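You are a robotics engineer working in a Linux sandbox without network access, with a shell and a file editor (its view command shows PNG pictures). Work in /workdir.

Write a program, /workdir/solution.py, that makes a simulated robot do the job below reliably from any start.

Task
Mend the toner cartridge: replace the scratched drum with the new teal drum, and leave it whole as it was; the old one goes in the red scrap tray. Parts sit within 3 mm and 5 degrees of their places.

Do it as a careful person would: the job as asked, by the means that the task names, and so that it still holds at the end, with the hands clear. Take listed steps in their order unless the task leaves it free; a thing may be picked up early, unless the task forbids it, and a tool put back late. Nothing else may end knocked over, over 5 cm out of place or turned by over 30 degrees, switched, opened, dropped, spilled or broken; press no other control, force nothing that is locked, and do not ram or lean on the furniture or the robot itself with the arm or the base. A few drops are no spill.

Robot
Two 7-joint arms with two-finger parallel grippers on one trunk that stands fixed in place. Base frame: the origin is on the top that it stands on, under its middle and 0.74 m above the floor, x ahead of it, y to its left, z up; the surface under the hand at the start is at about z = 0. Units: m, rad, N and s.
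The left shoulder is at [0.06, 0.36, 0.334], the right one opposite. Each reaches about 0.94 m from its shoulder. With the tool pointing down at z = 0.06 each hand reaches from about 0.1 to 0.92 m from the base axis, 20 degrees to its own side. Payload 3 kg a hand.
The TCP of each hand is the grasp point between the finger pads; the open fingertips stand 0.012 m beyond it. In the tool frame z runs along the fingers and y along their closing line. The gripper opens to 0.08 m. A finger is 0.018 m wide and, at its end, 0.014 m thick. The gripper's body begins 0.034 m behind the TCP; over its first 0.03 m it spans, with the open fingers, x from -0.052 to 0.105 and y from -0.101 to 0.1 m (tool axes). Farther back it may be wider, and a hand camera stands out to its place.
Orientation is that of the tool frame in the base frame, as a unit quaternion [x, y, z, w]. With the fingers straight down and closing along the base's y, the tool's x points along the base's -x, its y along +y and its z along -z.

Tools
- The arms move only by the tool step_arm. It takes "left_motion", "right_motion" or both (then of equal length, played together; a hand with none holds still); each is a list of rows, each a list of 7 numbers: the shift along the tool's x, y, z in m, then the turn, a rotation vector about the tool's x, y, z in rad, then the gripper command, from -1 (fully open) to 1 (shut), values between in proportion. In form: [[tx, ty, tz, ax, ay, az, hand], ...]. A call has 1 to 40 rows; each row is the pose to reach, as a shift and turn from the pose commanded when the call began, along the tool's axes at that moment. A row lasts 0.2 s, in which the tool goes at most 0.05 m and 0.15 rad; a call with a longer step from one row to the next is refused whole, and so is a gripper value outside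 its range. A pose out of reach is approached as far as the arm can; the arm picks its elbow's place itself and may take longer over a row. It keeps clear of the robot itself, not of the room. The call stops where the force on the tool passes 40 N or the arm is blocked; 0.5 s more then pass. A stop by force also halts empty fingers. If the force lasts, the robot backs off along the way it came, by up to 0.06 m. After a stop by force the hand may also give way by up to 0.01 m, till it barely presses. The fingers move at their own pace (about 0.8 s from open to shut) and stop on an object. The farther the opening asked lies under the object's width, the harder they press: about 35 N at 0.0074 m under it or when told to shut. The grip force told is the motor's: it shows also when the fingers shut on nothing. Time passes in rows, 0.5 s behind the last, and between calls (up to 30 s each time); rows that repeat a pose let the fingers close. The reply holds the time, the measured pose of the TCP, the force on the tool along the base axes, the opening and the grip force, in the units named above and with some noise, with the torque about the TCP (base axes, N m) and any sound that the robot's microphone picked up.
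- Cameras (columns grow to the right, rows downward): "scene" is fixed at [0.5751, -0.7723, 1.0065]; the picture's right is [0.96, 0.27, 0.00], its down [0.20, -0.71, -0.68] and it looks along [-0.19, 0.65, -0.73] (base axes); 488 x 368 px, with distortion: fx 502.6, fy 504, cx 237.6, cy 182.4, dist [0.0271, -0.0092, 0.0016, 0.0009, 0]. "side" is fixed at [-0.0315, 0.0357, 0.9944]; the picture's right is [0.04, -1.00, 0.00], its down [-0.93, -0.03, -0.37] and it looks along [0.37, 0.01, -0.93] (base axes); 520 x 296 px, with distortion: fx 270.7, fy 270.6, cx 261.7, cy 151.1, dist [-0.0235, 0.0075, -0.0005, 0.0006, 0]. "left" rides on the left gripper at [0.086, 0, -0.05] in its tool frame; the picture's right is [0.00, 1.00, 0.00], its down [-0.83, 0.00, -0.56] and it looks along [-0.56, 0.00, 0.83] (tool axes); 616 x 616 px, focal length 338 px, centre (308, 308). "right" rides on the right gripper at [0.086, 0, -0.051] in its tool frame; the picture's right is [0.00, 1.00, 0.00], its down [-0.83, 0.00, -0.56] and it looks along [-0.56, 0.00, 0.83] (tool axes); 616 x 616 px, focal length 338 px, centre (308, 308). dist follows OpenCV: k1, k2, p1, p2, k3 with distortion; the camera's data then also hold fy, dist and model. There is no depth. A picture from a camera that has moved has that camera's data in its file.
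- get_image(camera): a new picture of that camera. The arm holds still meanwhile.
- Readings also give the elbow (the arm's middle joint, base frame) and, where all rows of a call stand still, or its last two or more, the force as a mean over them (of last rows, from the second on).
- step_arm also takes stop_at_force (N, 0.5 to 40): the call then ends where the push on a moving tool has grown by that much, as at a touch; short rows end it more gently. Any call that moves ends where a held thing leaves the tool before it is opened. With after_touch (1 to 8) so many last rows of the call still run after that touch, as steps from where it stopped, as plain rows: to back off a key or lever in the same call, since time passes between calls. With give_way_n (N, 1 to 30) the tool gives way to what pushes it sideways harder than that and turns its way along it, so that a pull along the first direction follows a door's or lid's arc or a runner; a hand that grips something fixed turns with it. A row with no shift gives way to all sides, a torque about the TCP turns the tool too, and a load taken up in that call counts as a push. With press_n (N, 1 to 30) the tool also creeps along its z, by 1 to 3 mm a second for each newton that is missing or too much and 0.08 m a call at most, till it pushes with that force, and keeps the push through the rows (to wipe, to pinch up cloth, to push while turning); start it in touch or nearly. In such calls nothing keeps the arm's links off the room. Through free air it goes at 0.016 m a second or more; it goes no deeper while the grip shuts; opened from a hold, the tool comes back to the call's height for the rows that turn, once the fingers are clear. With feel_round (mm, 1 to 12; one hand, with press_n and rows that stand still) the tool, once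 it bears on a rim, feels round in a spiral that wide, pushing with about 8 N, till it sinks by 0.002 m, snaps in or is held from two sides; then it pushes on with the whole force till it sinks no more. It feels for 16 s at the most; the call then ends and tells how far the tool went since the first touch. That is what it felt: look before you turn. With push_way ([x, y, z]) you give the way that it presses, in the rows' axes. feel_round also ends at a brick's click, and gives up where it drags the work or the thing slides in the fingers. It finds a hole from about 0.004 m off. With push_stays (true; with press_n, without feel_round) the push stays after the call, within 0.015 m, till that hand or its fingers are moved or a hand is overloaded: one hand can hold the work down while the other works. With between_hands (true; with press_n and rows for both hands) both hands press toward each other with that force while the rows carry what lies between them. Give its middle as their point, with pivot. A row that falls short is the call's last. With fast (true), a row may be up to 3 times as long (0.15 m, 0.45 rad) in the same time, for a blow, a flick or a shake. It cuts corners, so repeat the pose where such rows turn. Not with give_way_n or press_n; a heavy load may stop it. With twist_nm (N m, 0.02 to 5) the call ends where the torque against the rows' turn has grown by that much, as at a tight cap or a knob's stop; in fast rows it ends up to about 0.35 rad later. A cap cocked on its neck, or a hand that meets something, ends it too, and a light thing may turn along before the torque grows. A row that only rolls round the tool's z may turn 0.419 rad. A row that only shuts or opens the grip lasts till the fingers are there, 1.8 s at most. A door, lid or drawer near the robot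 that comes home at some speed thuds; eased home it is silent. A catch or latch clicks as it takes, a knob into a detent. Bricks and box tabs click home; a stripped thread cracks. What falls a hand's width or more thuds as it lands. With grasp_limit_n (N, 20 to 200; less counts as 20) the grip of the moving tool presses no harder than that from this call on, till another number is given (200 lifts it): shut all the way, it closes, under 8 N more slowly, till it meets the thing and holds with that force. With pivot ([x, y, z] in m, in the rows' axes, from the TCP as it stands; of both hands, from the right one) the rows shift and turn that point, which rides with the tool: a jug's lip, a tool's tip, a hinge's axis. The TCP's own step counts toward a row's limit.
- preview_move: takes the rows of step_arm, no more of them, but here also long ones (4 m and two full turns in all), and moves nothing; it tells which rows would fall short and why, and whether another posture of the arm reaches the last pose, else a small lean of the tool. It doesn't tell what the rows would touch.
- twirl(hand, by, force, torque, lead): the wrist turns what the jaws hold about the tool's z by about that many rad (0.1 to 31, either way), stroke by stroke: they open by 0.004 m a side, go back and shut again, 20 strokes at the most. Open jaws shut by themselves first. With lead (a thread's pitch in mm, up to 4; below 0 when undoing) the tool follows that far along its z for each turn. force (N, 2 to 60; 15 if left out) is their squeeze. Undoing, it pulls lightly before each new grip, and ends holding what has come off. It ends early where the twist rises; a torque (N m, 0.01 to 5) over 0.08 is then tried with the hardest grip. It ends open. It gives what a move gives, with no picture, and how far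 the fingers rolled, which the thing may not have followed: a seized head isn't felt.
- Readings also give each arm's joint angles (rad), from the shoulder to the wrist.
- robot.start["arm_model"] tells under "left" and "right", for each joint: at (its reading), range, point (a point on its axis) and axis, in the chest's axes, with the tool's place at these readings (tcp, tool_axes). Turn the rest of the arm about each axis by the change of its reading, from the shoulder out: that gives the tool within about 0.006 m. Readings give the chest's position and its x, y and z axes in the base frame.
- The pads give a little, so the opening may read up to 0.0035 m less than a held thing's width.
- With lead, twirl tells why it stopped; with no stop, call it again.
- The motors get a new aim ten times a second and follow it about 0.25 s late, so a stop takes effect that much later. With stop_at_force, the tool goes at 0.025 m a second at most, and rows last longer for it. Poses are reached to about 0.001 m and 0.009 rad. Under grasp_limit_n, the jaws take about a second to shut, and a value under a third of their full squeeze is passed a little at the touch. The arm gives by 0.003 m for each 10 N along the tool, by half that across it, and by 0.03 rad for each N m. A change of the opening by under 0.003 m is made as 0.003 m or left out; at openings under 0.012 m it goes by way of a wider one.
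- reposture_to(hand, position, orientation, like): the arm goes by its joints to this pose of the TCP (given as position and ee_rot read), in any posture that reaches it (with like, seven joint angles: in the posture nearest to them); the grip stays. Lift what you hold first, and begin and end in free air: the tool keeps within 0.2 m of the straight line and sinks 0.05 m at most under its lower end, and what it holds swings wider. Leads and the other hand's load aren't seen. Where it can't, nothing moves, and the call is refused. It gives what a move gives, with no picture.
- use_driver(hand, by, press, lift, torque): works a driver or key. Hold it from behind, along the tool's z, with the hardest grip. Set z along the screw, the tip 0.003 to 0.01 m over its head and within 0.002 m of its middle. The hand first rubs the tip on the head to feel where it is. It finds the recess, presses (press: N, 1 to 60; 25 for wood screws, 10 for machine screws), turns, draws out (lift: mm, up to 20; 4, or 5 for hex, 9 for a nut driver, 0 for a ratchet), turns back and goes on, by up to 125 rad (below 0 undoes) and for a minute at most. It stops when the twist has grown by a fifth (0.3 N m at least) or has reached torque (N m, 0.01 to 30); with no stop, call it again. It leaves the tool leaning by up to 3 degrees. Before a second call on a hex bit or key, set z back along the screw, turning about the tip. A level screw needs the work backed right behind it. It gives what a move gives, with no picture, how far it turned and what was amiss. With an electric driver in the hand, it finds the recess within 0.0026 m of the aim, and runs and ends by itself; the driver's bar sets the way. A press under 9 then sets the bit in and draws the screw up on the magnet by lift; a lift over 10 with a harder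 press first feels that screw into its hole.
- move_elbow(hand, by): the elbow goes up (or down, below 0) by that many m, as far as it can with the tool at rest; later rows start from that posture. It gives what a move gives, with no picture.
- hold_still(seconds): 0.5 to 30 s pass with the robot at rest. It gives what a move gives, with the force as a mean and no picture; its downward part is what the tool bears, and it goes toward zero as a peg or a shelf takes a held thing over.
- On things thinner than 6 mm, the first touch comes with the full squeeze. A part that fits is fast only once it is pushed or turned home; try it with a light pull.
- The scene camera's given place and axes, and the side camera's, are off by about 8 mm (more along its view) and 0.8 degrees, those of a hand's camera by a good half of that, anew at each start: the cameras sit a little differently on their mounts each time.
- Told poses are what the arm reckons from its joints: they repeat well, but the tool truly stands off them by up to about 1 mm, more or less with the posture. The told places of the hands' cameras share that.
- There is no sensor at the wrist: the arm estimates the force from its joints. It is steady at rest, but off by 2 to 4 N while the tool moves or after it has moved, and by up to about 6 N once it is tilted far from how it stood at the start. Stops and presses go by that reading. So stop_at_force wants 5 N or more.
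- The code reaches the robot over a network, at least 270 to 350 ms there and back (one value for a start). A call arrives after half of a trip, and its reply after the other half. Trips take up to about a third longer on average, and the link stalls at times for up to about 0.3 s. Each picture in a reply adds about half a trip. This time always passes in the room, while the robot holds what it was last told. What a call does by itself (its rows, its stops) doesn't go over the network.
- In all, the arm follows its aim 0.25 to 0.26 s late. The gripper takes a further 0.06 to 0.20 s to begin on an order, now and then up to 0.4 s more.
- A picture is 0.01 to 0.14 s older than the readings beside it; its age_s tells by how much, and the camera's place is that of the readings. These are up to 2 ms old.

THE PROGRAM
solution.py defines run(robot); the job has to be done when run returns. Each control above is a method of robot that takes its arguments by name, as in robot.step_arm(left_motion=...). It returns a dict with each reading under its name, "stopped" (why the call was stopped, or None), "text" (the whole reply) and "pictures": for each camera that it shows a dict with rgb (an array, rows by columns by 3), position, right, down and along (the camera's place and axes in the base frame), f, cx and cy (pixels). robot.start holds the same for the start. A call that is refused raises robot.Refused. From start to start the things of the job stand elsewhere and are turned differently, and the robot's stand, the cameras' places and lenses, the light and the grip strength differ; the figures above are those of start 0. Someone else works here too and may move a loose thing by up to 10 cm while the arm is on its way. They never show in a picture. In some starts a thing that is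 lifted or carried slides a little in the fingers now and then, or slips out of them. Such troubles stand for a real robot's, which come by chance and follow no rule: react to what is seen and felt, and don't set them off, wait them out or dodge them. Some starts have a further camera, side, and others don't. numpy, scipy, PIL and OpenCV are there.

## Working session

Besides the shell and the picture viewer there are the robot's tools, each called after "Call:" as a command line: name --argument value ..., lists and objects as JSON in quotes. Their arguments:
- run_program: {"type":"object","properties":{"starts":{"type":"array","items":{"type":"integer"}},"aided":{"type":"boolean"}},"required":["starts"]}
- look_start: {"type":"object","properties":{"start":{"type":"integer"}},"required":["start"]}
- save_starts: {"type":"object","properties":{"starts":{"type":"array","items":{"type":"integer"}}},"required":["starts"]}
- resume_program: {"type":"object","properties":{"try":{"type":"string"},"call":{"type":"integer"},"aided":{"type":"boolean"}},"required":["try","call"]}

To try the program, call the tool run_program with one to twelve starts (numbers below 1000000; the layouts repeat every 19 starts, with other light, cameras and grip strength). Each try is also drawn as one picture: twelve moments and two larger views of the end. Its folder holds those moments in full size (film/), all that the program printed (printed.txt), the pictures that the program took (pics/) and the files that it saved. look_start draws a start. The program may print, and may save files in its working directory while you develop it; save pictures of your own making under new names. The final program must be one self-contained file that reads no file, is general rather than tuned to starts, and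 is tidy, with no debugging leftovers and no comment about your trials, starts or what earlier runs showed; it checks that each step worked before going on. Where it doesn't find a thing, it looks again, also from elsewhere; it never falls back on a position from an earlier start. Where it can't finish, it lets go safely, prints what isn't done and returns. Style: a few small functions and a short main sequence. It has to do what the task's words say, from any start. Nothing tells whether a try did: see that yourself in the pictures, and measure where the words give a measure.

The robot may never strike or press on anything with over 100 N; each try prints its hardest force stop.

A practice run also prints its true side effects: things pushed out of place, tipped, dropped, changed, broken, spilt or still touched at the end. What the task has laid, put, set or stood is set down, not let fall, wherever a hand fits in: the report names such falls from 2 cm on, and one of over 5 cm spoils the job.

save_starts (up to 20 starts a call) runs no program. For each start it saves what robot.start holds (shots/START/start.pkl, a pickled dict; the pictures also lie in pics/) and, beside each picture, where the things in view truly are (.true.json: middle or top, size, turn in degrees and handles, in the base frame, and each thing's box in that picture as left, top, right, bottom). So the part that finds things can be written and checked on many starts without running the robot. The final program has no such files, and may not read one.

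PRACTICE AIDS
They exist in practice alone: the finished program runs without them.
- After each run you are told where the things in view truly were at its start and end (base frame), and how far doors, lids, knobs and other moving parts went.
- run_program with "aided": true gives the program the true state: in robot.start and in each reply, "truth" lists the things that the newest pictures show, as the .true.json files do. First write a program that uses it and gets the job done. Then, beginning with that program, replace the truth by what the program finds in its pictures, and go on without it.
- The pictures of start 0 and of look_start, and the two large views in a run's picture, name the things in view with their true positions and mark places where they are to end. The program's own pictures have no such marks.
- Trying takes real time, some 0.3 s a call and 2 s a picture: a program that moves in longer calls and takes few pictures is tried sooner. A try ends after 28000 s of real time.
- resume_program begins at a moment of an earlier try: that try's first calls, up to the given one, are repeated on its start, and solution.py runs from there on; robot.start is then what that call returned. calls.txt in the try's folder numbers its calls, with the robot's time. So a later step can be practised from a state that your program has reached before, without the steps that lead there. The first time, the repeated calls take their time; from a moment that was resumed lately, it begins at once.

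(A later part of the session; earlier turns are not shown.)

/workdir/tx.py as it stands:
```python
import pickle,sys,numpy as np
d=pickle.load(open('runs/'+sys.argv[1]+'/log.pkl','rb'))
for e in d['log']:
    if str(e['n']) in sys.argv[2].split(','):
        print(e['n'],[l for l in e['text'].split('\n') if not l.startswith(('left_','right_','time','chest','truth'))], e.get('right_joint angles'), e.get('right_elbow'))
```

```bash
cd /workdir; python3 lg.py runs/044_start215 58 106 | cut -c1-170 | grep -v withdra; python3 lg.py runs/044_start215 305 345 | cut -c1-170 | grep -v withdra;  python3 tx.py 044_start215 104,107,327,330 | cut -c1-400
```

```text
66 choose_>holds>reaches ow 8, 9, 10, 11, 12 (row 8: the arm would meet the other arm; short by 0.02 m and 0.035 rad; no clear posture reaches th
67 choose_>holds>reaches ow 8, 9, 10, 11, 12 (row 8: the arm would meet the robot's body; short by 0.007 m and 0.017 rad; no clear posture reache
68 choose_>holds>reaches ow 7, 8, 9, 10, 11, 12 (row 7: the arm would meet the other arm; short by 0.02 m and 0.017 rad; no clear posture reaches
69 choose_>holds>reaches ow 8, 9, 10, 11, 12 (row 8: the arm would meet the robot's body; short by 0.009 m and 0.017 rad; no clear posture reache
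70 choose_>holds>reaches ow 6, 7, 8, 9, 10, 11, 12 (row 6: the arm would meet the other arm; short by 0.01 m and 0.0 rad; no clear posture reache
71 choose_>holds>reaches ow 8 (row 8: the arm would meet the other arm; short by 0.02 m and 0.105 rad; another posture of the arm reaches the las
72 choose_>holds>reaches ow 8, 9, 10, 11, 12 (row 8: the arm would meet the other arm; short by 0.02 m and 0.105 rad; no clear posture reaches th
73 choose_>holds>reaches OK
74 choose_>holds>reaches OK
75 choose_>holds>reaches ow 9, 10, 11, 12, 13 (row 9: the arm would meet the other arm; short by 0.024 m and 0.035 rad; no clear posture reaches 
76 choose_>holds>reaches ow 9, 10, 11, 12, 13 (row 9: the arm would meet the robot's body; short by 0.003 m and 0.0 rad; no clear posture reaches
77 choose_>holds>reaches ow 8, 9, 10, 11, 12, 13 (row 8: the arm would meet the other arm; short by 0.036 m and 0.035 rad; no clear posture reach
78 choose_>holds>reaches ow 9, 10, 11, 12, 13 (row 9: the arm would meet the robot's body; short by 0.007 m and 0.017 rad; no clear posture reach
79 choose_>holds>reaches ow 7, 8, 9, 10, 11, 12, 13 (row 7: the arm would meet the other arm; short by 0.012 m and 0.0 rad; no clear posture reac
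80 choose_>holds>reaches ow 9, 10 (row 9: the arm would meet the other arm; short by 0.018 m and 0.087 rad; another posture of the arm reaches th
81 choose_>holds>reaches ow 9, 10, 11, 12, 13 (row 9: the arm would meet the other arm; short by 0.018 m and 0.087 rad; no clear posture reaches 
82 choose_>holds>reaches OK
83 choose_>holds>reaches OK
90 bring>grasp>holds>reaches ow 6, 7 (row 6: the arm would meet the robot's body; short by 0.024 m and 0.0 rad; no clear posture reaches the last pos
91 bring>grasp>holds>reaches ow 5, 6, 7 (row 5: the arm would meet the robot's body; short by 0.021 m and 0.0 rad; no clear posture reaches the last 
92 bring>grasp>holds>reaches OK
93 bring>grasp>holds>reaches ow 6, 7, 8, 9, 10, 11 (row 6: the arm would meet the other arm; short by 0.025 m and 0.0 rad; no clear posture reaches t
94 bring>grasp>holds>reaches ow 4, 5, 6, 7 (row 4: the arm would meet the robot's body; short by 0.02 m and 0.07 rad; no clear posture reaches the la
95 bring>grasp>holds>reaches OK
96 bring>grasp>holds>reaches ow 5, 6, 7, 8, 9, 10, 11 (row 5: the arm would meet the other arm; short by 0.012 m and 0.0 rad; no clear posture reache
97 bring>grasp>holds>reaches OK
98 bring>grasp>holds>reaches ow 7 (row 7: the arm would meet the other arm; short by 0.01 m and 0.052 rad; another posture of the arm reaches the las
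99 bring>grasp>holds>reaches ow 9, 10 (row 9: the arm would meet the robot's body; short by 0.023 m and 0.0 rad; no clear posture reaches the last po
100 bring>grasp>holds>reaches OK
101 bring>grasp>holds>reaches OK
102 135s bring>grasp>hover>travel>move R [111.4  29.   99.2] e[-0.7 -0.9 -0.1] o59.5 F[ 2 -3  1] 
103 136s bring>grasp>hover>move R [112.5  30.1  89.3] e[0.4 0.2 0. ] o59.5 F[ 0 -2  2] 
104 139s bring>grasp>feel R [106.5  29.4  68.8] e[ 0.1 -0.5  0.8] o59.7 F[ 1 -2  5] 
105 141s bring>grasp>jaws R [106.9  29.7  68.9] e[0.4 0.3 0.1] o47.5 F[ 1 -3  6]  B[127.  29.  25.] -90/0
106 bring>pull_of>way_to_>reaches OK
305 bring>grasp>holds>reaches ow 8 (row 8: joint 4 at its end (1 is at the shoulder); short by 0.008 m and 0.0 rad; another posture of the arm reaches
306 bring>grasp>holds>reaches OK
307 bring>grasp>holds>reaches ow 7, 8, 9, 10, 11, 12 (row 7: the arm would meet the other arm; short by 0.007 m and 0.0 rad; no clear posture reaches 
308 bring>grasp>holds>reaches OK
309 bring>grasp>holds>reaches ow 6, 7, 8, 9, 10, 11, 12 (row 6: the arm would meet the other arm; short by 0.019 m and 0.0 rad; no clear posture reach
310 bring>grasp>holds>reaches ow 6, 7, 8 (row 6: the arm would meet the robot's body; short by 0.028 m and 0.0 rad; no clear posture reaches the last 
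311 bring>grasp>holds>reaches ow 5, 6, 7, 8 (row 5: the arm would meet the robot's body; short by 0.005 m and 0.0 rad; no clear posture reaches the la
312 bring>grasp>holds>reaches OK
313 bring>grasp>holds>reaches ow 7, 8, 9, 10, 11, 12, 13 (row 7: the arm would meet the other arm; short by 0.017 m and 0.017 rad; no clear posture re
314 bring>grasp>holds>reaches OK
315 bring>grasp>holds>reaches ow 6, 7, 8, 9, 10, 11, 12, 13 (row 6: the arm would meet the other arm; short by 0.019 m and 0.0 rad; no clear posture r
316 bring>grasp>holds>reaches OK
317 bring>grasp>holds>reaches OK
318 bring>grasp>holds>reaches OK
319 bring>grasp>holds>reaches OK
320 bring>grasp>holds>reaches OK
321 bring>grasp>holds>reaches ow 8, 9, 10, 11, 12 (row 8: the arm would meet the other arm; short by 0.039 m and 0.07 rad; no clear posture reaches th
322 bring>grasp>holds>reaches ow 6, 7, 8 (row 6: joint 1, 4 at its end (1 is at the shoulder); short by 0.028 m and 0.0 rad; no clear posture reaches 
323 bring>grasp>holds>reaches OK
324 bring>grasp>holds>reaches ow 7, 8, 9, 10, 11, 12, 13 (row 7: the arm would meet the other arm; short by 0.006 m and 0.017 rad; no clear posture re
325 332s bring>grasp>hover>travel>move R [103.1  33.  100.4] e[-0.3  0.6  0.4] o59.5 F[ 1 -1  1] 
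326 333s bring>grasp>hover>move R [103.   32.1  89.7] e[-0.4 -0.3 -0.3] o59.5 F[ 1 -1  2] 
327 336s bring>grasp>feel R [103.3  32.8  67.5] e[-0.1  0.4 -0.5] o59.5 F[ 2 -2  2] 
328 338s bring>grasp>jaws R [103.5  32.8  67.6] e[0.2 0.  0.1] o47.5 F[ 1 -1  2]  B[123.  32.  25.] -90/0
329 bring>pull_of>way_to_>reaches OK
330 343s bring>pull_of>move L [160.9 147.4  79.6] e[-0.4  0.2  0.4] o0.0 F[ 0  2 -1] 
331 346s bring>pull_of>feel L [160.4 143.5  67.5] e[ 0.9 -0.6 11.6] o0.0 F[0 2 0] STOP in row 12  C[ 95. 165.  46.] -90/0 C[  94. -101.   46.] -90/0 G[104.  32.  57.] -90
332 348s bring>pull_of L [160.6 143.3  67. ] e[ 0.2 -0.2 -0.5] o0.0 F[-3  2 22] 
333 351s bring>pull_of>feel R [103.7  32.3  81.3] e[ 0.4 -0.4 -0.2] o47.5 F[ 1 -1 -2] heard: pop  G[104.  32.  70.] -90/0
334 355s bring>pull_of>move L [498.5 396.5 448. ] e[-2.3 -3.  -1.5] o0.0 F[-1  0 -1]  C[ 95. 166.  46.] -90/0 C[  94. -100.   46.] -90/0
335 361s bring>set_dow>hover>travel>move R [229.9 329.9  53.1] e[-0.2 -0.1 -0.5] o47.5 F[ 1 -2  0]  G[230. 330.  42.] -90/0
336 362s bring>set_dow>hover>move R [230.3 329.8  44.2] e[ 0.2 -0.2  0.6] o47.5 F[ 0 -3  0]  G[230. 330.  33.] -90/0
337 366s bring>set_dow>feel R [230.1 331.3  25.6] e[-0.   1.3  6.4] o47.5 F[ 0 -1  2] STOP in row 16  G[230. 332.  15.] -89/0
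338 368s bring>release>jaws R [229.6 330.5  25.5] e[-0.5 -0.8 -0.1] o59.5 F[0 0 2]  G[229. 331.  15.] -89/0
339 370s bring>release>move R [229.8 330.2  65.5] e[ 0.2 -0.3  0. ] o59.5 F[ 0 -1 -1] 
104 ["right joints allow a turn about the tool's z of: [4.363, -2.618]"] [0.417, 0.311, 0.895, 2.707, 0.058, 0.305, -1.89] [0.1672, -0.2421, 0.6191]
107 ["left joints allow a turn about the tool's z of: [4.189, -1.396]", 'stops so far: 1, the hardest at 40 N', 'stopped in row 18 (left hand): the force on the tool passed its limit at 40 N (the readings are from after the stop) (hand on the other arm); the commanded pose is now the measured one'] [0.426, 0.307, 0.89, 2.705, 0.052, 0.311, -1.883] [0.166, -0.2421, 0.6198]
327 ["right joints allow a turn about the tool's z of: [0.873, -1.396]", 'stops so far: 2, the hardest at 43 N'] [0.7, 0.25, 0.639, 2.698, -0.562, 0.281, -1.274] [0.1371, -0.2311, 0.624]
330 ["left joints allow a turn about the tool's z of: [4.189, -1.571]", 'stops so far: 2, the hardest at 43 N'] [0.7, 0.25, 0.637, 2.7, -0.56, 0.281, -1.265] [0.1371, -0.2311, 0.624]
```

```bash
cd /workdir; python3 lg.py runs/044_start210 218 292 | cut -c1-190 | grep -v withdra; for s in 215 229 234 248 253; do python3 lg.py runs/044_start$s | grep "o22\." | grep -E "grasp>jaws|set_dow>feel" | cut -c1-90; done
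```

```text
219 bring>grasp>holds>reaches ow 5, 6, 7, 8 (row 5: the arm would meet the robot's body; short by 0.028 m and 0.0 rad; no clear posture reaches the la
220 bring>grasp>holds>reaches ow 7, 8 (row 7: the arm would meet the robot's body; short by 0.017 m and 0.0 rad; no clear posture reaches the last pos
221 bring>grasp>holds>reaches ow 4, 5, 6, 7, 8 (row 4: the arm would meet the robot's body; short by 0.007 m and 0.0 rad; no clear posture reaches the
222 bring>grasp>holds>reaches ow 6, 7, 8, 9 (row 6: the arm would meet the robot's body; short by 0.021 m and 0.0 rad; no clear posture reaches the la
223 bring>grasp>holds>reaches ow 4, 5, 6, 7, 8 (row 4: the arm would meet the robot's body; short by 0.006 m and 0.0 rad; no clear posture reaches the
224 bring>grasp>holds>reaches ow 7, 8 (row 7: the arm would meet the robot's body; short by 0.018 m and 0.0 rad; no clear posture reaches the last pos
225 bring>grasp>holds>reaches ow 4, 5, 6, 7, 8 (row 4: the arm would meet the robot's body; short by 0.01 m and 0.017 rad; no clear posture reaches th
226 bring>grasp>holds>reaches ow 5, 6, 7, 8, 9 (row 5: the arm would meet the robot's body; short by 0.006 m and 0.0 rad; no clear posture reaches the
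227 bring>grasp>holds>reaches ow 5, 6, 7, 8 (row 5: the arm would meet the robot's body; short by 0.027 m and 0.0 rad; no clear posture reaches the la
228 bring>grasp>holds>reaches ow 7, 8 (row 7: the arm would meet the robot's body; short by 0.016 m and 0.0 rad; no clear posture reaches the last pos
229 bring>grasp>holds>reaches ow 4, 5, 6, 7, 8 (row 4: the arm would meet the robot's body; short by 0.003 m and 0.0 rad; no clear posture reaches the
230 bring>grasp>holds>reaches ow 6, 7, 8, 9 (row 6: the arm would meet the robot's body; short by 0.007 m and 0.0 rad; no clear posture reaches the la
231 bring>grasp>holds>reaches ow 4, 5, 6, 7, 8 (row 4: the arm would meet the robot's body; short by 0.021 m and 0.052 rad; no clear posture reaches t
232 bring>grasp>holds>reaches ow 6, 7, 8 (row 6: the arm would meet the robot's body; short by 0.025 m and 0.0 rad; no clear posture reaches the last 
233 bring>grasp>holds>reaches ow 4, 5, 6, 7, 8 (row 4: the arm would meet the robot's body; short by 0.03 m and 0.07 rad; no clear posture reaches the
234 bring>grasp>holds>reaches OK
235 bring>grasp>holds>reaches OK
236 349s bring>grasp>hover>travel>move R [88.5 74.1 69.2] e[-0.1  0.1 -0.6] o31.3 F[-1  3  0] 
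237 350s bring>grasp>hover>move R [89.1 73.4 60. ] e[ 0.5 -0.6  0.2] o31.3 F[ 0  2 -1] 
238 353s bring>grasp>feel R [95.9 74.3 39.8] e[-0.2  0.2  0.6] o31.3 F[0 2 2]  C[160. 126.  59.] -90/0
239 354s bring>grasp>jaws R [95.8 74.3 39.8] e[-0.1  0.   0. ] o22.7 F[-1  3 -1]  C[159. 126.  59.] -89/0
240 356s bring>lift>move R [96.6 74.4 64.3] e[ 0.8  0.1 -0.5] o22.7 F[ 0  2 -2]  C[161. -74.  59.] -90/0 O[99. 26. 58.] -89/14
241 360s bring>set_dow>hover>travel>move R [333.9 138.   51.3] e[ 0.4 -0.5  0.7] o22.7 F[-1  2 -2]  O[334.  90.  45.] -90/5
242 361s bring>set_dow>hover>move R [332.6 138.7  40.5] e[-0.9  0.2 -0.1] o22.7 F[-2  0 -2]  O[333.  91.  35.] -91/6
243 365s bring>set_dow>feel R [333.8 138.3  22.3] e[ 0.3 -0.2  6.1] o22.7 F[ 0  0 -1] STOP in row 15  O[334.  91.  17.] -90/6
244 367s bring>release>jaws R [333.7 138.3  22.3] e[-0.1  0.   0. ] o30.5 F[-1  1 -2]  O[330.  90.  17.] -90/8
245 368s bring>release>move R [333.3 138.1  62.2] e[-0.3 -0.1 -0.1] o30.5 F[-1  2 -2]  O[316.  90.  17.] -91/68
266 bring>grasp>holds>reaches OK
267 bring>grasp>holds>reaches ow 7, 8 (row 7: the arm would meet the robot's body; short by 0.016 m and 0.0 rad; no clear posture reaches the last pos
268 bring>grasp>holds>reaches OK
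269 bring>grasp>holds>reaches ow 7, 8 (row 7: the arm would meet the robot's body; short by 0.016 m and 0.0 rad; no clear posture reaches the last pos
270 bring>grasp>holds>reaches OK
271 bring>grasp>holds>reaches ow 7, 8 (row 7: the arm would meet the robot's body; short by 0.016 m and 0.0 rad; no clear posture reaches the last pos
272 bring>grasp>holds>reaches OK
273 bring>grasp>holds>reaches ow 4, 5, 6, 7, 8 (row 4: the arm would meet the robot's body; short by 0.003 m and 0.0 rad; no clear posture reaches the
274 bring>grasp>holds>reaches OK
275 bring>grasp>holds>reaches ow 7, 8 (row 7: the arm would meet the robot's body; short by 0.016 m and 0.0 rad; no clear posture reaches the last pos
276 bring>grasp>holds>reaches OK
277 bring>grasp>holds>reaches ow 4, 5, 6, 7, 8 (row 4: the arm would meet the robot's body; short by 0.007 m and 0.0 rad; no clear posture reaches the
278 bring>grasp>holds>reaches OK
279 bring>grasp>holds>reaches ow 6, 7, 8, 9 (row 6: the arm would meet the robot's body; short by 0.021 m and 0.0 rad; no clear posture reaches the la
280 bring>grasp>holds>reaches OK
281 bring>grasp>holds>reaches OK
282 402s bring>grasp>hover>travel>move R [246.2 181.7  63.8] e[-1.5  0.8 -0.2] o31.3 F[-1  1  0] 
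283 403s bring>grasp>hover>move R [248.6 180.9  53.8] e[ 0.9 -0.  -0.2] o31.3 F[ 0  2 -1] 
284 405s bring>grasp>feel R [247.5 181.2  32.5] e[-0.2  0.3  0.5] o31.3 F[-2  1  0] 
285 407s bring>grasp>jaws R [247.6 181.2  32.7] e[0.1 0.  0.2] o22.7 F[-1  1  0]  N[243. 133.  26.] -96/0 K[243. 133.  12.] -96/0
286 409s bring>lift>move R [246.8 180.7  58. ] e[-0.8 -0.5  0.3] o22.7 F[-1  2 -2]  N[242. 132.  52.] -96/0
287 412s bring>push_ho>set_dow>hover>travel>move R [97.6 74.8 67.9] e[-0.4  0.3 -0.3] o22.7 F[-1  1 -2]  N[98. 26. 62.] -90/0
288 413s bring>push_ho>set_dow>hover>move R [98.4 74.6 58.7] e[0.4 0.1 0.5] o22.7 F[ 0  2 -1]  N[100.  26.  52.] -89/0
289 417s bring>push_ho>set_dow>feel R [98.2 74.6 40.2] e[0.2 0.1 6.4] o22.7 F[ 0  1 -1] STOP in row 14  N[99. 26. 34.] -89/1 C[160. 126.  59.] -90/0
290 419s bring>release>jaws R [98.1 74.6 40.2] e[-0.1  0.   0. ] o30.8 F[-1  1  0] 
291 420s bring>release>move R [98.  74.2 80. ] e[ 0.1 -0.5 -0.2] o30.8 F[ 0  1 -1] 
420 534s bring>grasp>jaws R [93.1 58.1 39.6] e[-0.2 -0.1 -0.1] o22.6 F[ 0 -1  1]  C[153. 1
424 544s bring>set_dow>feel R [333.8 114.1  22.3] e[ 0.1 -0.3  7.5] o22.6 F[ 0 -2  1] STOP
454 584s bring>grasp>jaws R [231.7  54.5  31.8] e[-0.1  0.1  0.2] o22.8 F[ 0 -2  2] 
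458 594s bring>push_ho>set_dow>feel R [91.8 58.7 39.3] e[0.3 0.2 5.9] o22.8 F[ 1 -2  1] ST
200 318s bring>grasp>jaws R [99.6 70.1 39.6] e[ 0.3 -0.2  0. ] o22.4 F[ 0 -3  0]  C[162. 1
204 328s bring>set_dow>feel R [331.9 113.2  22.5] e[-0.4 -0.2  7. ] o22.4 F[2 0 1] STOP in
232 366s bring>grasp>jaws R [246.8 181.8  32.3] e[0.  0.1 0.2] o22.8 F[2 0 0] 
236 376s bring>push_ho>set_dow>feel R [99.1 95.7 40.8] e[ 0.6 -0.2  7.5] o22.8 F[0 0 1] ST
194 333s bring>grasp>jaws R [98.9 53.3 39.2] e[ 0.  -0.1 -0.1] o22.4 F[ 1 -1  2] 
198 343s bring>set_dow>feel R [333.2 114.4  23.2] e[-0.3  0.1  9.8] o22.4 F[1 1 4] STOP in
228 383s bring>grasp>jaws R [232.2  54.4  31.5] e[0.  0.  0.3] o22.8 F[2 0 3]  N[231.  29.
232 393s bring>push_ho>set_dow>feel R [98.4 54.5 39.4] e[-0.2  0.6  5.6] o22.8 F[0 0 1] ST
257 359s bring>grasp>jaws R [96.9 54.1 39.7] e[-0.1  0.1  0.2] o22.5 F[-2  1  2]  O[97. 29
261 369s bring>set_dow>feel R [333.  115.1  22.4] e[-0.   0.4  7.7] o22.5 F[0 2 1] STOP in
289 410s bring>grasp>jaws R [246.6 181.9  32. ] e[0.1 0.  0.3] o22.7 F[0 2 0] 
293 420s bring>push_ho>set_dow>feel R [97.1 79.2 39.4] e[0.3 0.3 5.7] o22.7 F[1 1 1] STOP 
190 330s bring>grasp>jaws R [96.2 56.1 40. ] e[0.  0.  0.2] o22.3 F[-3  1  2]  C[157. 130.
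194 340s bring>set_dow>feel R [332.  115.2  22.2] e[-0.4  0.4  7.2] o22.3 F[-3  0  1] STOP
224 380s bring>grasp>jaws R [230.3  53.7  31.2] e[ 0.  -0.1  0.1] o22.7 F[-4 -1  0]  N[229
228 390s bring>push_ho>set_dow>feel R [94.5 56.3 41.4] e[0.1 0.6 8.8] o22.7 F[-3 -1  0] ST
```

```bash
cd /workdir && wc main.py && sed -n 1,330p main.py
```

```text
  744  4447 37508 main.py
"""Replace the drum of a toner cartridge.

The right hand looks and handles every part; the left hand holds the cartridge down while a
part is pulled off. A pose is (x, y, z, yaw, lean, roll), in metres and degrees. A thing's x
runs along the drum, and a hand at a thing's pose points down and closes across it.
"""
import itertools
import re
from collections import namedtuple
from contextlib import suppress
from dataclasses import dataclass

import cv2
import numpy as np
from scipy.ndimage import gaussian_filter1d, map_coordinates
from scipy.optimize import least_squares
from scipy.spatial.transform import Rotation as Rot


class Trouble(Exception):
    """A step did not work."""


# ---------------------------------------------------------------- geometry

DOWN = Rot.from_euler("y", 180, degrees=True)


def frame(pose):
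    return Rot.from_euler("ZYX", pose[3:], degrees=True)


def placed(points, pose):
    """Points that are given from a pose, in the base frame."""
    return frame(pose).apply(points) + pose[:3]


def pose_of(place, turn, rough_yaw):
    angles = turn.as_euler("ZYX", degrees=True)
    angles[0] += 360 * round((rough_yaw - angles[0]) / 360)
    return np.r_[place, angles]


def beside(pose, offset):
    """The pose that is shifted along this one's axes, and turned if the offset has angles too."""
    offset = np.r_[offset, 0, 0, 0][:6]
    return pose_of(placed(offset[:3], pose), frame(pose) * frame(offset), pose[3] + offset[3])


def offset_of(pose, origin):
    back = frame(origin).inv()
    return pose_of(back.apply(pose[:3] - origin[:3]), back * frame(pose), pose[3] - origin[3])


def at_height(pose, z):
    return np.r_[pose[:2], z, pose[3:]]


def raised(pose, by):
    return at_height(pose, pose[2] + by)


def apart(a, b):
    return np.linalg.norm(a[:2] - b[:2])


def within(pose, goal, tolerance):
    return np.all(abs(offset_of(pose, goal)[:len(tolerance)]) <= tolerance)


def box(length, width, height):
    return np.array(list(itertools.product((-length / 2, length / 2), (-width / 2, width / 2), (-height, 0))))


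def tube(length, radius):
    turns = np.radians(np.arange(0, 360, 15))
    return np.array([[x, radius * np.cos(a), radius * np.sin(a)] for a in turns for x in (-length / 2, length / 2)])


def spine(thing, pose):
    """Points on the map along the middle of a long thing."""
    return placed(np.outer(np.linspace(-0.45, 0.45, 23), [np.ptp(thing.shape[:, 0]), 0, 0]), pose)[:, :2]


def hand_shape(opening):
    """Points of the fingertips, the gripper's body and its camera."""
    fingers = itertools.product((-0.009, 0, 0.009), np.outer((-1, 1), opening / 2 + np.array([0, 0.007, 0.014])).flat, [-0.012])
    body = itertools.product(np.linspace(-0.03, 0.05, 9), np.linspace(-0.11, 0.11, 23), [0.034, 0.06, 0.09])
    camera = itertools.product(np.linspace(-0.105, -0.035, 8), np.linspace(-0.02, 0.02, 5), [0.034])
    return np.array([*fingers, *body, *camera])


def intrusion(points, blocks):
    """How deep these points reach under the tops of the blocks, each given as (top, length, width)."""
    depths = [-points[:, 2].min()]
    for top, length, width in blocks:
        x, y, z = frame(top).inv().apply(points - top[:3]).T
        depths.append(np.max(-z[(abs(x) < length / 2) & (abs(y) < width / 2)], initial=0))
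    return max(depths)


# ---------------------------------------------------------------- the things

# shape: its corners; levels: the heights between which it may lie; tilts: how far it may lean and roll;
# colour: ranges of hue, saturation and value; cue: what makes it stand out, from red, green and blue;
# marks: how many pixels of another colour may cross it.
Thing = namedtuple("Thing", "name shape levels tilts colour cue marks", defaults=[1])
GUARD = Thing("guard", box(0.2444, 0.0577, 0.0105), (0.005, 0.08), (20, 50),
              ((10, 32), (150, 255), (50, 999)), lambda r, g, b: r - b)
NEW_DRUM = Thing("new drum", tube(0.2256, 0.0116), (0.005, 0.09), (20, 0),
                 ((140, 195), (105, 255), (35, 999)), lambda r, g, b: np.maximum(g - r, 0), 15)
OLD_DRUM = NEW_DRUM._replace(name="old drum", shape=tube(0.2242, 0.011), colour=((70, 160), (25, 105), (35, 999)))
CAP = Thing("cap", box(0.0107, 0.0255, 0), (0.01, 0.08), (30, 30),
            ((-60, 300), (0, 110), (100, 999)), lambda r, g, b: (r + g + b) ** 3 / 3e5)
LABEL = Thing("cartridge", box(0.0845, 0.0246, 0), (0.046, 0.054), (0, 0),
              ((-60, 300), (0, 90), (100, 999)), lambda r, g, b: r + g + b)
TRAY = Thing("scrap tray", box(0.31, 0.084, 0.03), (0.026, 0.034), (0, 0),
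             ((-20, 17), (75, 200), (30, 999)), lambda r, g, b: r - g)

# offset: the hand's from the part; width: between the pads; opening: for coming and going;
# skew: how far the hand stands aside, or is rolled round a drum, to take it. The holds are listed best first.
Hold = namedtuple("Hold", "offset width opening skew", defaults=[(0, 0, 0)])
GUARD_HOLDS = ([Hold((0, 0, 0.015, 0, lean, 0), 0.0133, 0.035) for lean in (0, -10, 10, -20, 20)]
               + [Hold((x, 0, 0.005, 0, lean, 0), 0.0577, 0.068) for x in (0.05, -0.05, 0.09, -0.09, -0.11) for lean in (0, -10, 10, -20)]
               + [Hold((0, 0, 0.016, yaw, lean, 0), 0.048, 0.06) for lean in (0, -15, 15) for yaw in (90, -90)])
DRUM_HOLDS = [Hold((x, 0, 0.0055), 0.0225, 0.031, (0, y, 0, 0, 0, roll))
              for y, roll in ((0, 0), (0.003, 0), (-0.003, 0), (0, -20), (0, 20), (0, -30), (0, 30))
              for x in (0, 0.025, -0.025, 0.05, -0.05, 0.07, -0.07, 0.09, -0.09)]
CAP_HOLDS = {end: [Hold((0.003 * end, 0, 0.002, 0, lean, 0), 0.0251, 0.032) for lean in leans]
             for end, leans in ((1, (0, -6, -12, 6, 12)), (-1, (6, 12, 0, -6, -12)))}

# Offsets from the cartridge's pose, which is on the table under the middle of its drum.
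LABEL_PLACE = np.array([0, -0.0617, 0.0498])
GUARD_SEAT, DRUM_SEAT = np.array([0, -0.009, 0.052]), np.array([0, 0, 0.034])
CAP_SEAT = {end: (0.133 * end, 0, 0.055) for end in (1, -1)}
CAP_REST = {end: (0.1 * end, -0.0612, 0.068) for end in (1, -1)}

# The blocks that stand in the hand's way: the place of the top (of a part: its height), the length and the width.
HOPPER = (0, -0.059, 0.0498), 0.282, 0.042
CRADLE_SADDLES = (-0.085, 0.085)
BULK = {"guard": [(0, 0.245, 0.058), (0.0185, 0.05, 0.016)], "cap": [(0, 0.014, 0.028)],
        "old drum": [(0.012, 0.27, 0.025)], "new drum": [(0.012, 0.27, 0.025)]}

# Where the left hand presses on the hopper, clear of the right arm.
GUARD_BRACE = (0.11, -0.056, 0.0498, -54, 45, 17)
CAP_BRACE = {1: (-0.03, -0.049, 0.0498, -115, 50, -20), -1: (0.035, -0.049, 0.0498, -100, 42, -8)}

GUARD_ON_TABLE, DRUM_IN_TRAY = 0.01, (0, 0.005, -0.013)
SEATED, ASIDE = (0.003, 0.003, 0.003), (0.03, 0.036, 0.006)
LEEWAY = np.array([(-0.005, 0, 0, 0, 0, 0), (0.01, 0.015, 0, 0, 0, 0)])
ARM_GIVE = 0.01
ATTEMPTS = 12

PARK = np.array([0.5, 0.4, 0.45, 0, 0, 0])
OVERVIEW = np.array([0.28, 0.08, 0.30, 90, 25, 0])
OVERVIEW_JOINTS = [0.8, 0.12, 0.4, 1.98, -0.2, 1.47, -0.3]
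SURVEY = np.array([(0.36, 0.05, 0.28, 0, 15, 0), OVERVIEW, (0.26, 0.05, 0.28, 180, 10, 0),
                   (0.28, 0.0, 0.17, 90, -5, 0), (0.2, 0.08, 0.14, 90, 15, 0), (0.3, 0.25, 0.25, 90, 10, 0)])
SEARCH = ((0, 0, 0), (-0.08, 0, 0.1), (0.08, 0, 0.1), (0, 0.07, 0.04), (0, -0.07, 0.04))
OWN_FEET = ((0.06, 0.36, 0.105), (0.06, -0.36, 0.105), (0, 0, 0.06))


# ---------------------------------------------------------------- seeing

MAP_CORNER, MAP_CELL = np.array([-0.1, -0.35]), 0.001
MAP = MAP_CORNER + MAP_CELL * np.mgrid[:700, :950].T


class View:
    """A picture of the hand camera, with the camera's place corrected for how it sits on its mount."""

    def __init__(self, picture, mount, gain=1):
        axes = np.array([picture["right"], picture["down"], picture["along"]]).T
        self.origin = picture["position"] + axes @ mount[:3]
        self.axes = axes @ Rot.from_rotvec(mount[3:]).as_matrix()
        self.rgb, self.f = np.float32(picture["rgb"] * gain), picture["f"]
        self.centre = np.array([picture["cx"], picture["cy"]]) - 0.5

    def pixels(self, points):
        seen = (points - self.origin) @ self.axes
        return seen[..., :2] / np.maximum(seen[..., 2:], 1e-3) * self.f + self.centre

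    def rays(self, pixels):
        rays = np.c_[(pixels - self.centre) / self.f, np.ones(len(pixels))] @ self.axes.T
        return rays / np.linalg.norm(rays, axis=1, keepdims=True)

    def colours(self, points):
        return cv2.remap(self.rgb, self.pixels(points).astype(np.float32), None, cv2.INTER_LINEAR)


def blur(image, sigma):
    return cv2.GaussianBlur(image, (0, 0), sigma)


def calibrate(pictures):
    """The shift and turn of the camera on its mount at which the rays to common features meet."""
    sift = cv2.SIFT_create(3000, contrastThreshold=0.012)
    features = [sift.detectAndCompute(cv2.cvtColor(p["rgb"], cv2.COLOR_RGB2GRAY), None) for p in pictures]
    pairs = []
    for (i, (keys_a, marks_a)), (j, (keys_b, marks_b)) in itertools.combinations(enumerate(features), 2):
        matches = [m for m, n in cv2.BFMatcher().knnMatch(marks_a, marks_b, k=2) if m.distance < 0.75 * n.distance]
        both = np.array([keys_a[m.queryIdx].pt + keys_b[m.trainIdx].pt for m in matches]).reshape(-1, 4)
        pairs.append((i, j, both[np.linalg.norm(both[:, :2] - both[:, 2:], axis=1) > 4]))

    def misses(mount):
        views, out = [View(p, mount) for p in pictures], [mount[:3] / 0.01, mount[3:] / 0.02]
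        for i, j, both in pairs:
            a, b, base = views[i].rays(both[:, :2]), views[j].rays(both[:, 2:]), views[j].origin - views[i].origin
            across_a, across_b = np.cross(base, a), np.cross(base, b)
            out.append(views[i].f * (across_a * b).sum(1) / np.sqrt((across_a ** 2 + across_b ** 2).sum(1)))
        return np.concatenate(out)

    mount = np.zeros(6)
    for scale in (6, 2, 0.5):
        mount = least_squares(misses, mount, loss="cauchy", f_scale=scale, x_scale=0.01).x
    return mount


def blobs(view, thing):
    """The hulls of the areas that have a thing's colour, taken at ever higher brightness."""
    hsv = cv2.cvtColor(blur(view.rgb, 0.8), cv2.COLOR_RGB2HSV)
    hsv[..., 0], hsv[..., 1] = (hsv[..., 0] + 60) % 360 - 60, hsv[..., 1] * 255
    coloured = cv2.inRange(hsv, *np.array(thing.colour, float).T.copy())
    for floor in range(thing.colour[2][0], 260, 15):
        mask = cv2.morphologyEx(coloured * (hsv[..., 2] > floor), cv2.MORPH_OPEN, np.ones((3, 3)))
        mask = cv2.morphologyEx(mask, cv2.MORPH_CLOSE, np.ones((thing.marks, thing.marks)))
        for contour in cv2.findContours(mask, cv2.RETR_LIST, cv2.CHAIN_APPROX_SIMPLE)[0]:
            if cv2.contourArea(contour) > 150:
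                yield cv2.convexHull(contour)[:, 0]


def patches(views, thing):
    """Rough poses of the patches that have a thing's colour and size, the best first."""
    size, found = np.ptp(thing.shape, axis=0)[:2], []
    for view in views:
        for hull in blobs(view, thing):
            rays = view.rays(hull)
            middle, sides, yaw = cv2.minAreaRect(np.float32(rays[:, :2] / -rays[:, 2:]))
            if (sides[0] > sides[1]) != (size[0] > size[1]):
                sides, yaw = sides[::-1], yaw + 90
            depth = view.origin[2] - np.clip(view.origin[2] - size.max() / max(sides), *thing.levels)
            misfit = np.max(abs(depth * np.array(sides) - size) / (0.005 + 0.15 * size))
            if misfit < 1:
                found.append((misfit, [*(view.origin + depth * np.r_[middle, -1]), yaw % 180, 0, 0]))
    return distinct([np.array(pose) for _, pose in sorted(found)], 0.005)


def distinct(poses, gap):
    kept = []
    for pose in poses:
        if all(np.linalg.norm((pose - other)[:3]) > gap for other in kept):
            kept.append(pose)
    return kept


def rim(pixels):
    """Points along the hull of these pixels, as weights of the pixels, and the outward normals there."""
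    hull = cv2.convexHull(pixels.astype(np.float32), returnPoints=False).ravel()
    weights, normals, unit = [], [], np.eye(len(pixels))
    for a, b in zip(hull, np.roll(hull, -1)):
        side = pixels[b] - pixels[a]
        length = np.linalg.norm(side)
        count = int(min(40, length / 2 + 0.5))
        for share in (np.arange(count) + 0.5) / max(count, 1):
            weights.append((1 - share) * unit[a] + share * unit[b])
            normals.append([side[1] / length, -side[0] / length])
    return np.array(weights), np.array(normals)


def edges(view, thing, pose, reach):
    """Points of a thing's outline, their normals, the strongest edge near each, and whether it is clear."""
    weights, normals = rim(view.pixels(placed(thing.shape, pose)))
    points, steps = weights @ thing.shape, np.arange(-reach - 2, reach + 2.1, 0.25)
    lines = view.pixels(placed(points, pose))[:, None] + steps[:, None] * normals[:, None]
    colours = [map_coordinates(view.rgb[..., c], [lines[..., 1], lines[..., 0]], order=1, cval=np.nan) for c in range(3)]
    falls = np.nan_to_num(-gaussian_filter1d(thing.cue(*colours), 3, order=1, axis=1))[:, 8:-8]
    clear = falls.max(1) > max(0.2, 0.3 * np.percentile(falls.max(1), 75))
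    return points, normals, lines[np.arange(len(lines)), falls.argmax(1) + 8], clear


def outline(views, thing, pose, tilts, ends=min):
    """Fit a thing's outline to the edges in the pictures: how well its ends and sides fit, and its pose."""
    play = np.array([0.008, 0.008, min(0.01, np.ptp(thing.levels)), 5, *np.multiply(tilts, 0.4)]) + 1e-6
    for reach in (14, 8, 4, 2):
        seen = [edges(view, thing, pose, reach) for view in views]

        def misses(trial):
            return np.concatenate([((view.pixels(placed(points, trial)) - edge) * normals).sum(1) * clear
                                   for view, (points, normals, edge, clear) in zip(views, seen)])

        pose = least_squares(misses, pose, bounds=(pose - play, pose + play), loss="cauchy", f_scale=reach / 5, x_scale=play).x
    points, _, _, clear = map(np.concatenate, zip(*seen))
    fits, side = clear & (abs(misses(pose)) < 1.3), np.trunc(points[:, 0] / thing.shape[:, 0].max() * 1.001)
    near_end, sides, far_end = (fits[side == k].sum() / max(1, (side == k).sum()) for k in (-1, 0, 1))
    return min(sides, ends(near_end, far_end)), pose


def find(views, thing, near):
    """The exact pose of a thing near a rough one: flat if that fits, else tilted, else with one end hidden; or None."""
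    roughs = [pose for pose in patches(views, thing) if apart(pose, near) < 0.13][:12]
    long = np.ptp(thing.shape[:, 0]) > 0.2
    for tilts, ends, enough in (((0, 0), min, 0.7), (thing.tilts, min, 0.45), (thing.tilts, max if long else min, 0.55)):
        fit, pose = max((outline(views, thing, pose, tilts, ends) for pose in roughs), key=lambda f: f[0], default=(0, None))
        if fit > enough:
            pose[3] += 180 * round((near[3] - pose[3]) / 180)
            return pose
    return None


def bare_table(views, level):
    """A mask of the map where the table is bare: grey, without edges, and of the same grain in two views."""
    grains = []
    for view in views:
        plan = blur(view.colours(np.dstack([MAP, np.full(MAP.shape[:2], level)])), 1.5) + 1
        light = np.log(plan.mean(2))
        plain = (np.hypot(*np.gradient(light)) < 0.035) & (plan.min(2) > np.maximum(30, 0.65 * plan.max(2)))
        plain = cv2.morphologyEx(plain.astype(np.uint8), cv2.MORPH_OPEN, np.ones((15, 15)))
        grain = np.clip(light - blur(light, 3), -0.02, 0.02) * plain
        grains.append((grain / np.sqrt(blur(grain ** 2, 10) + 1e-6), plain > 0))
    return np.any([(blur(a * b, 10) > 0.45) & plain_a & plain_b
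                   for (a, plain_a), (b, plain_b) in itertools.combinations(grains, 2)], axis=0)


def free_places(views, taken, near):
    """Poses with room for the guard on the bare table, outside the taken (pose, length, width), the best first."""
    free = np.any([bare_table(views, level) for level in (-0.002, 0, 0.002)], axis=0).astype(np.uint8)
    for pose, length, width in taken:
        corners = (placed(box(length, width, 0), pose)[:, :2] - MAP_CORNER) / MAP_CELL
        cv2.fillConvexPoly(free, cv2.convexHull(corners.astype(np.int32)), 0)
    for x, y, radius in OWN_FEET:
```

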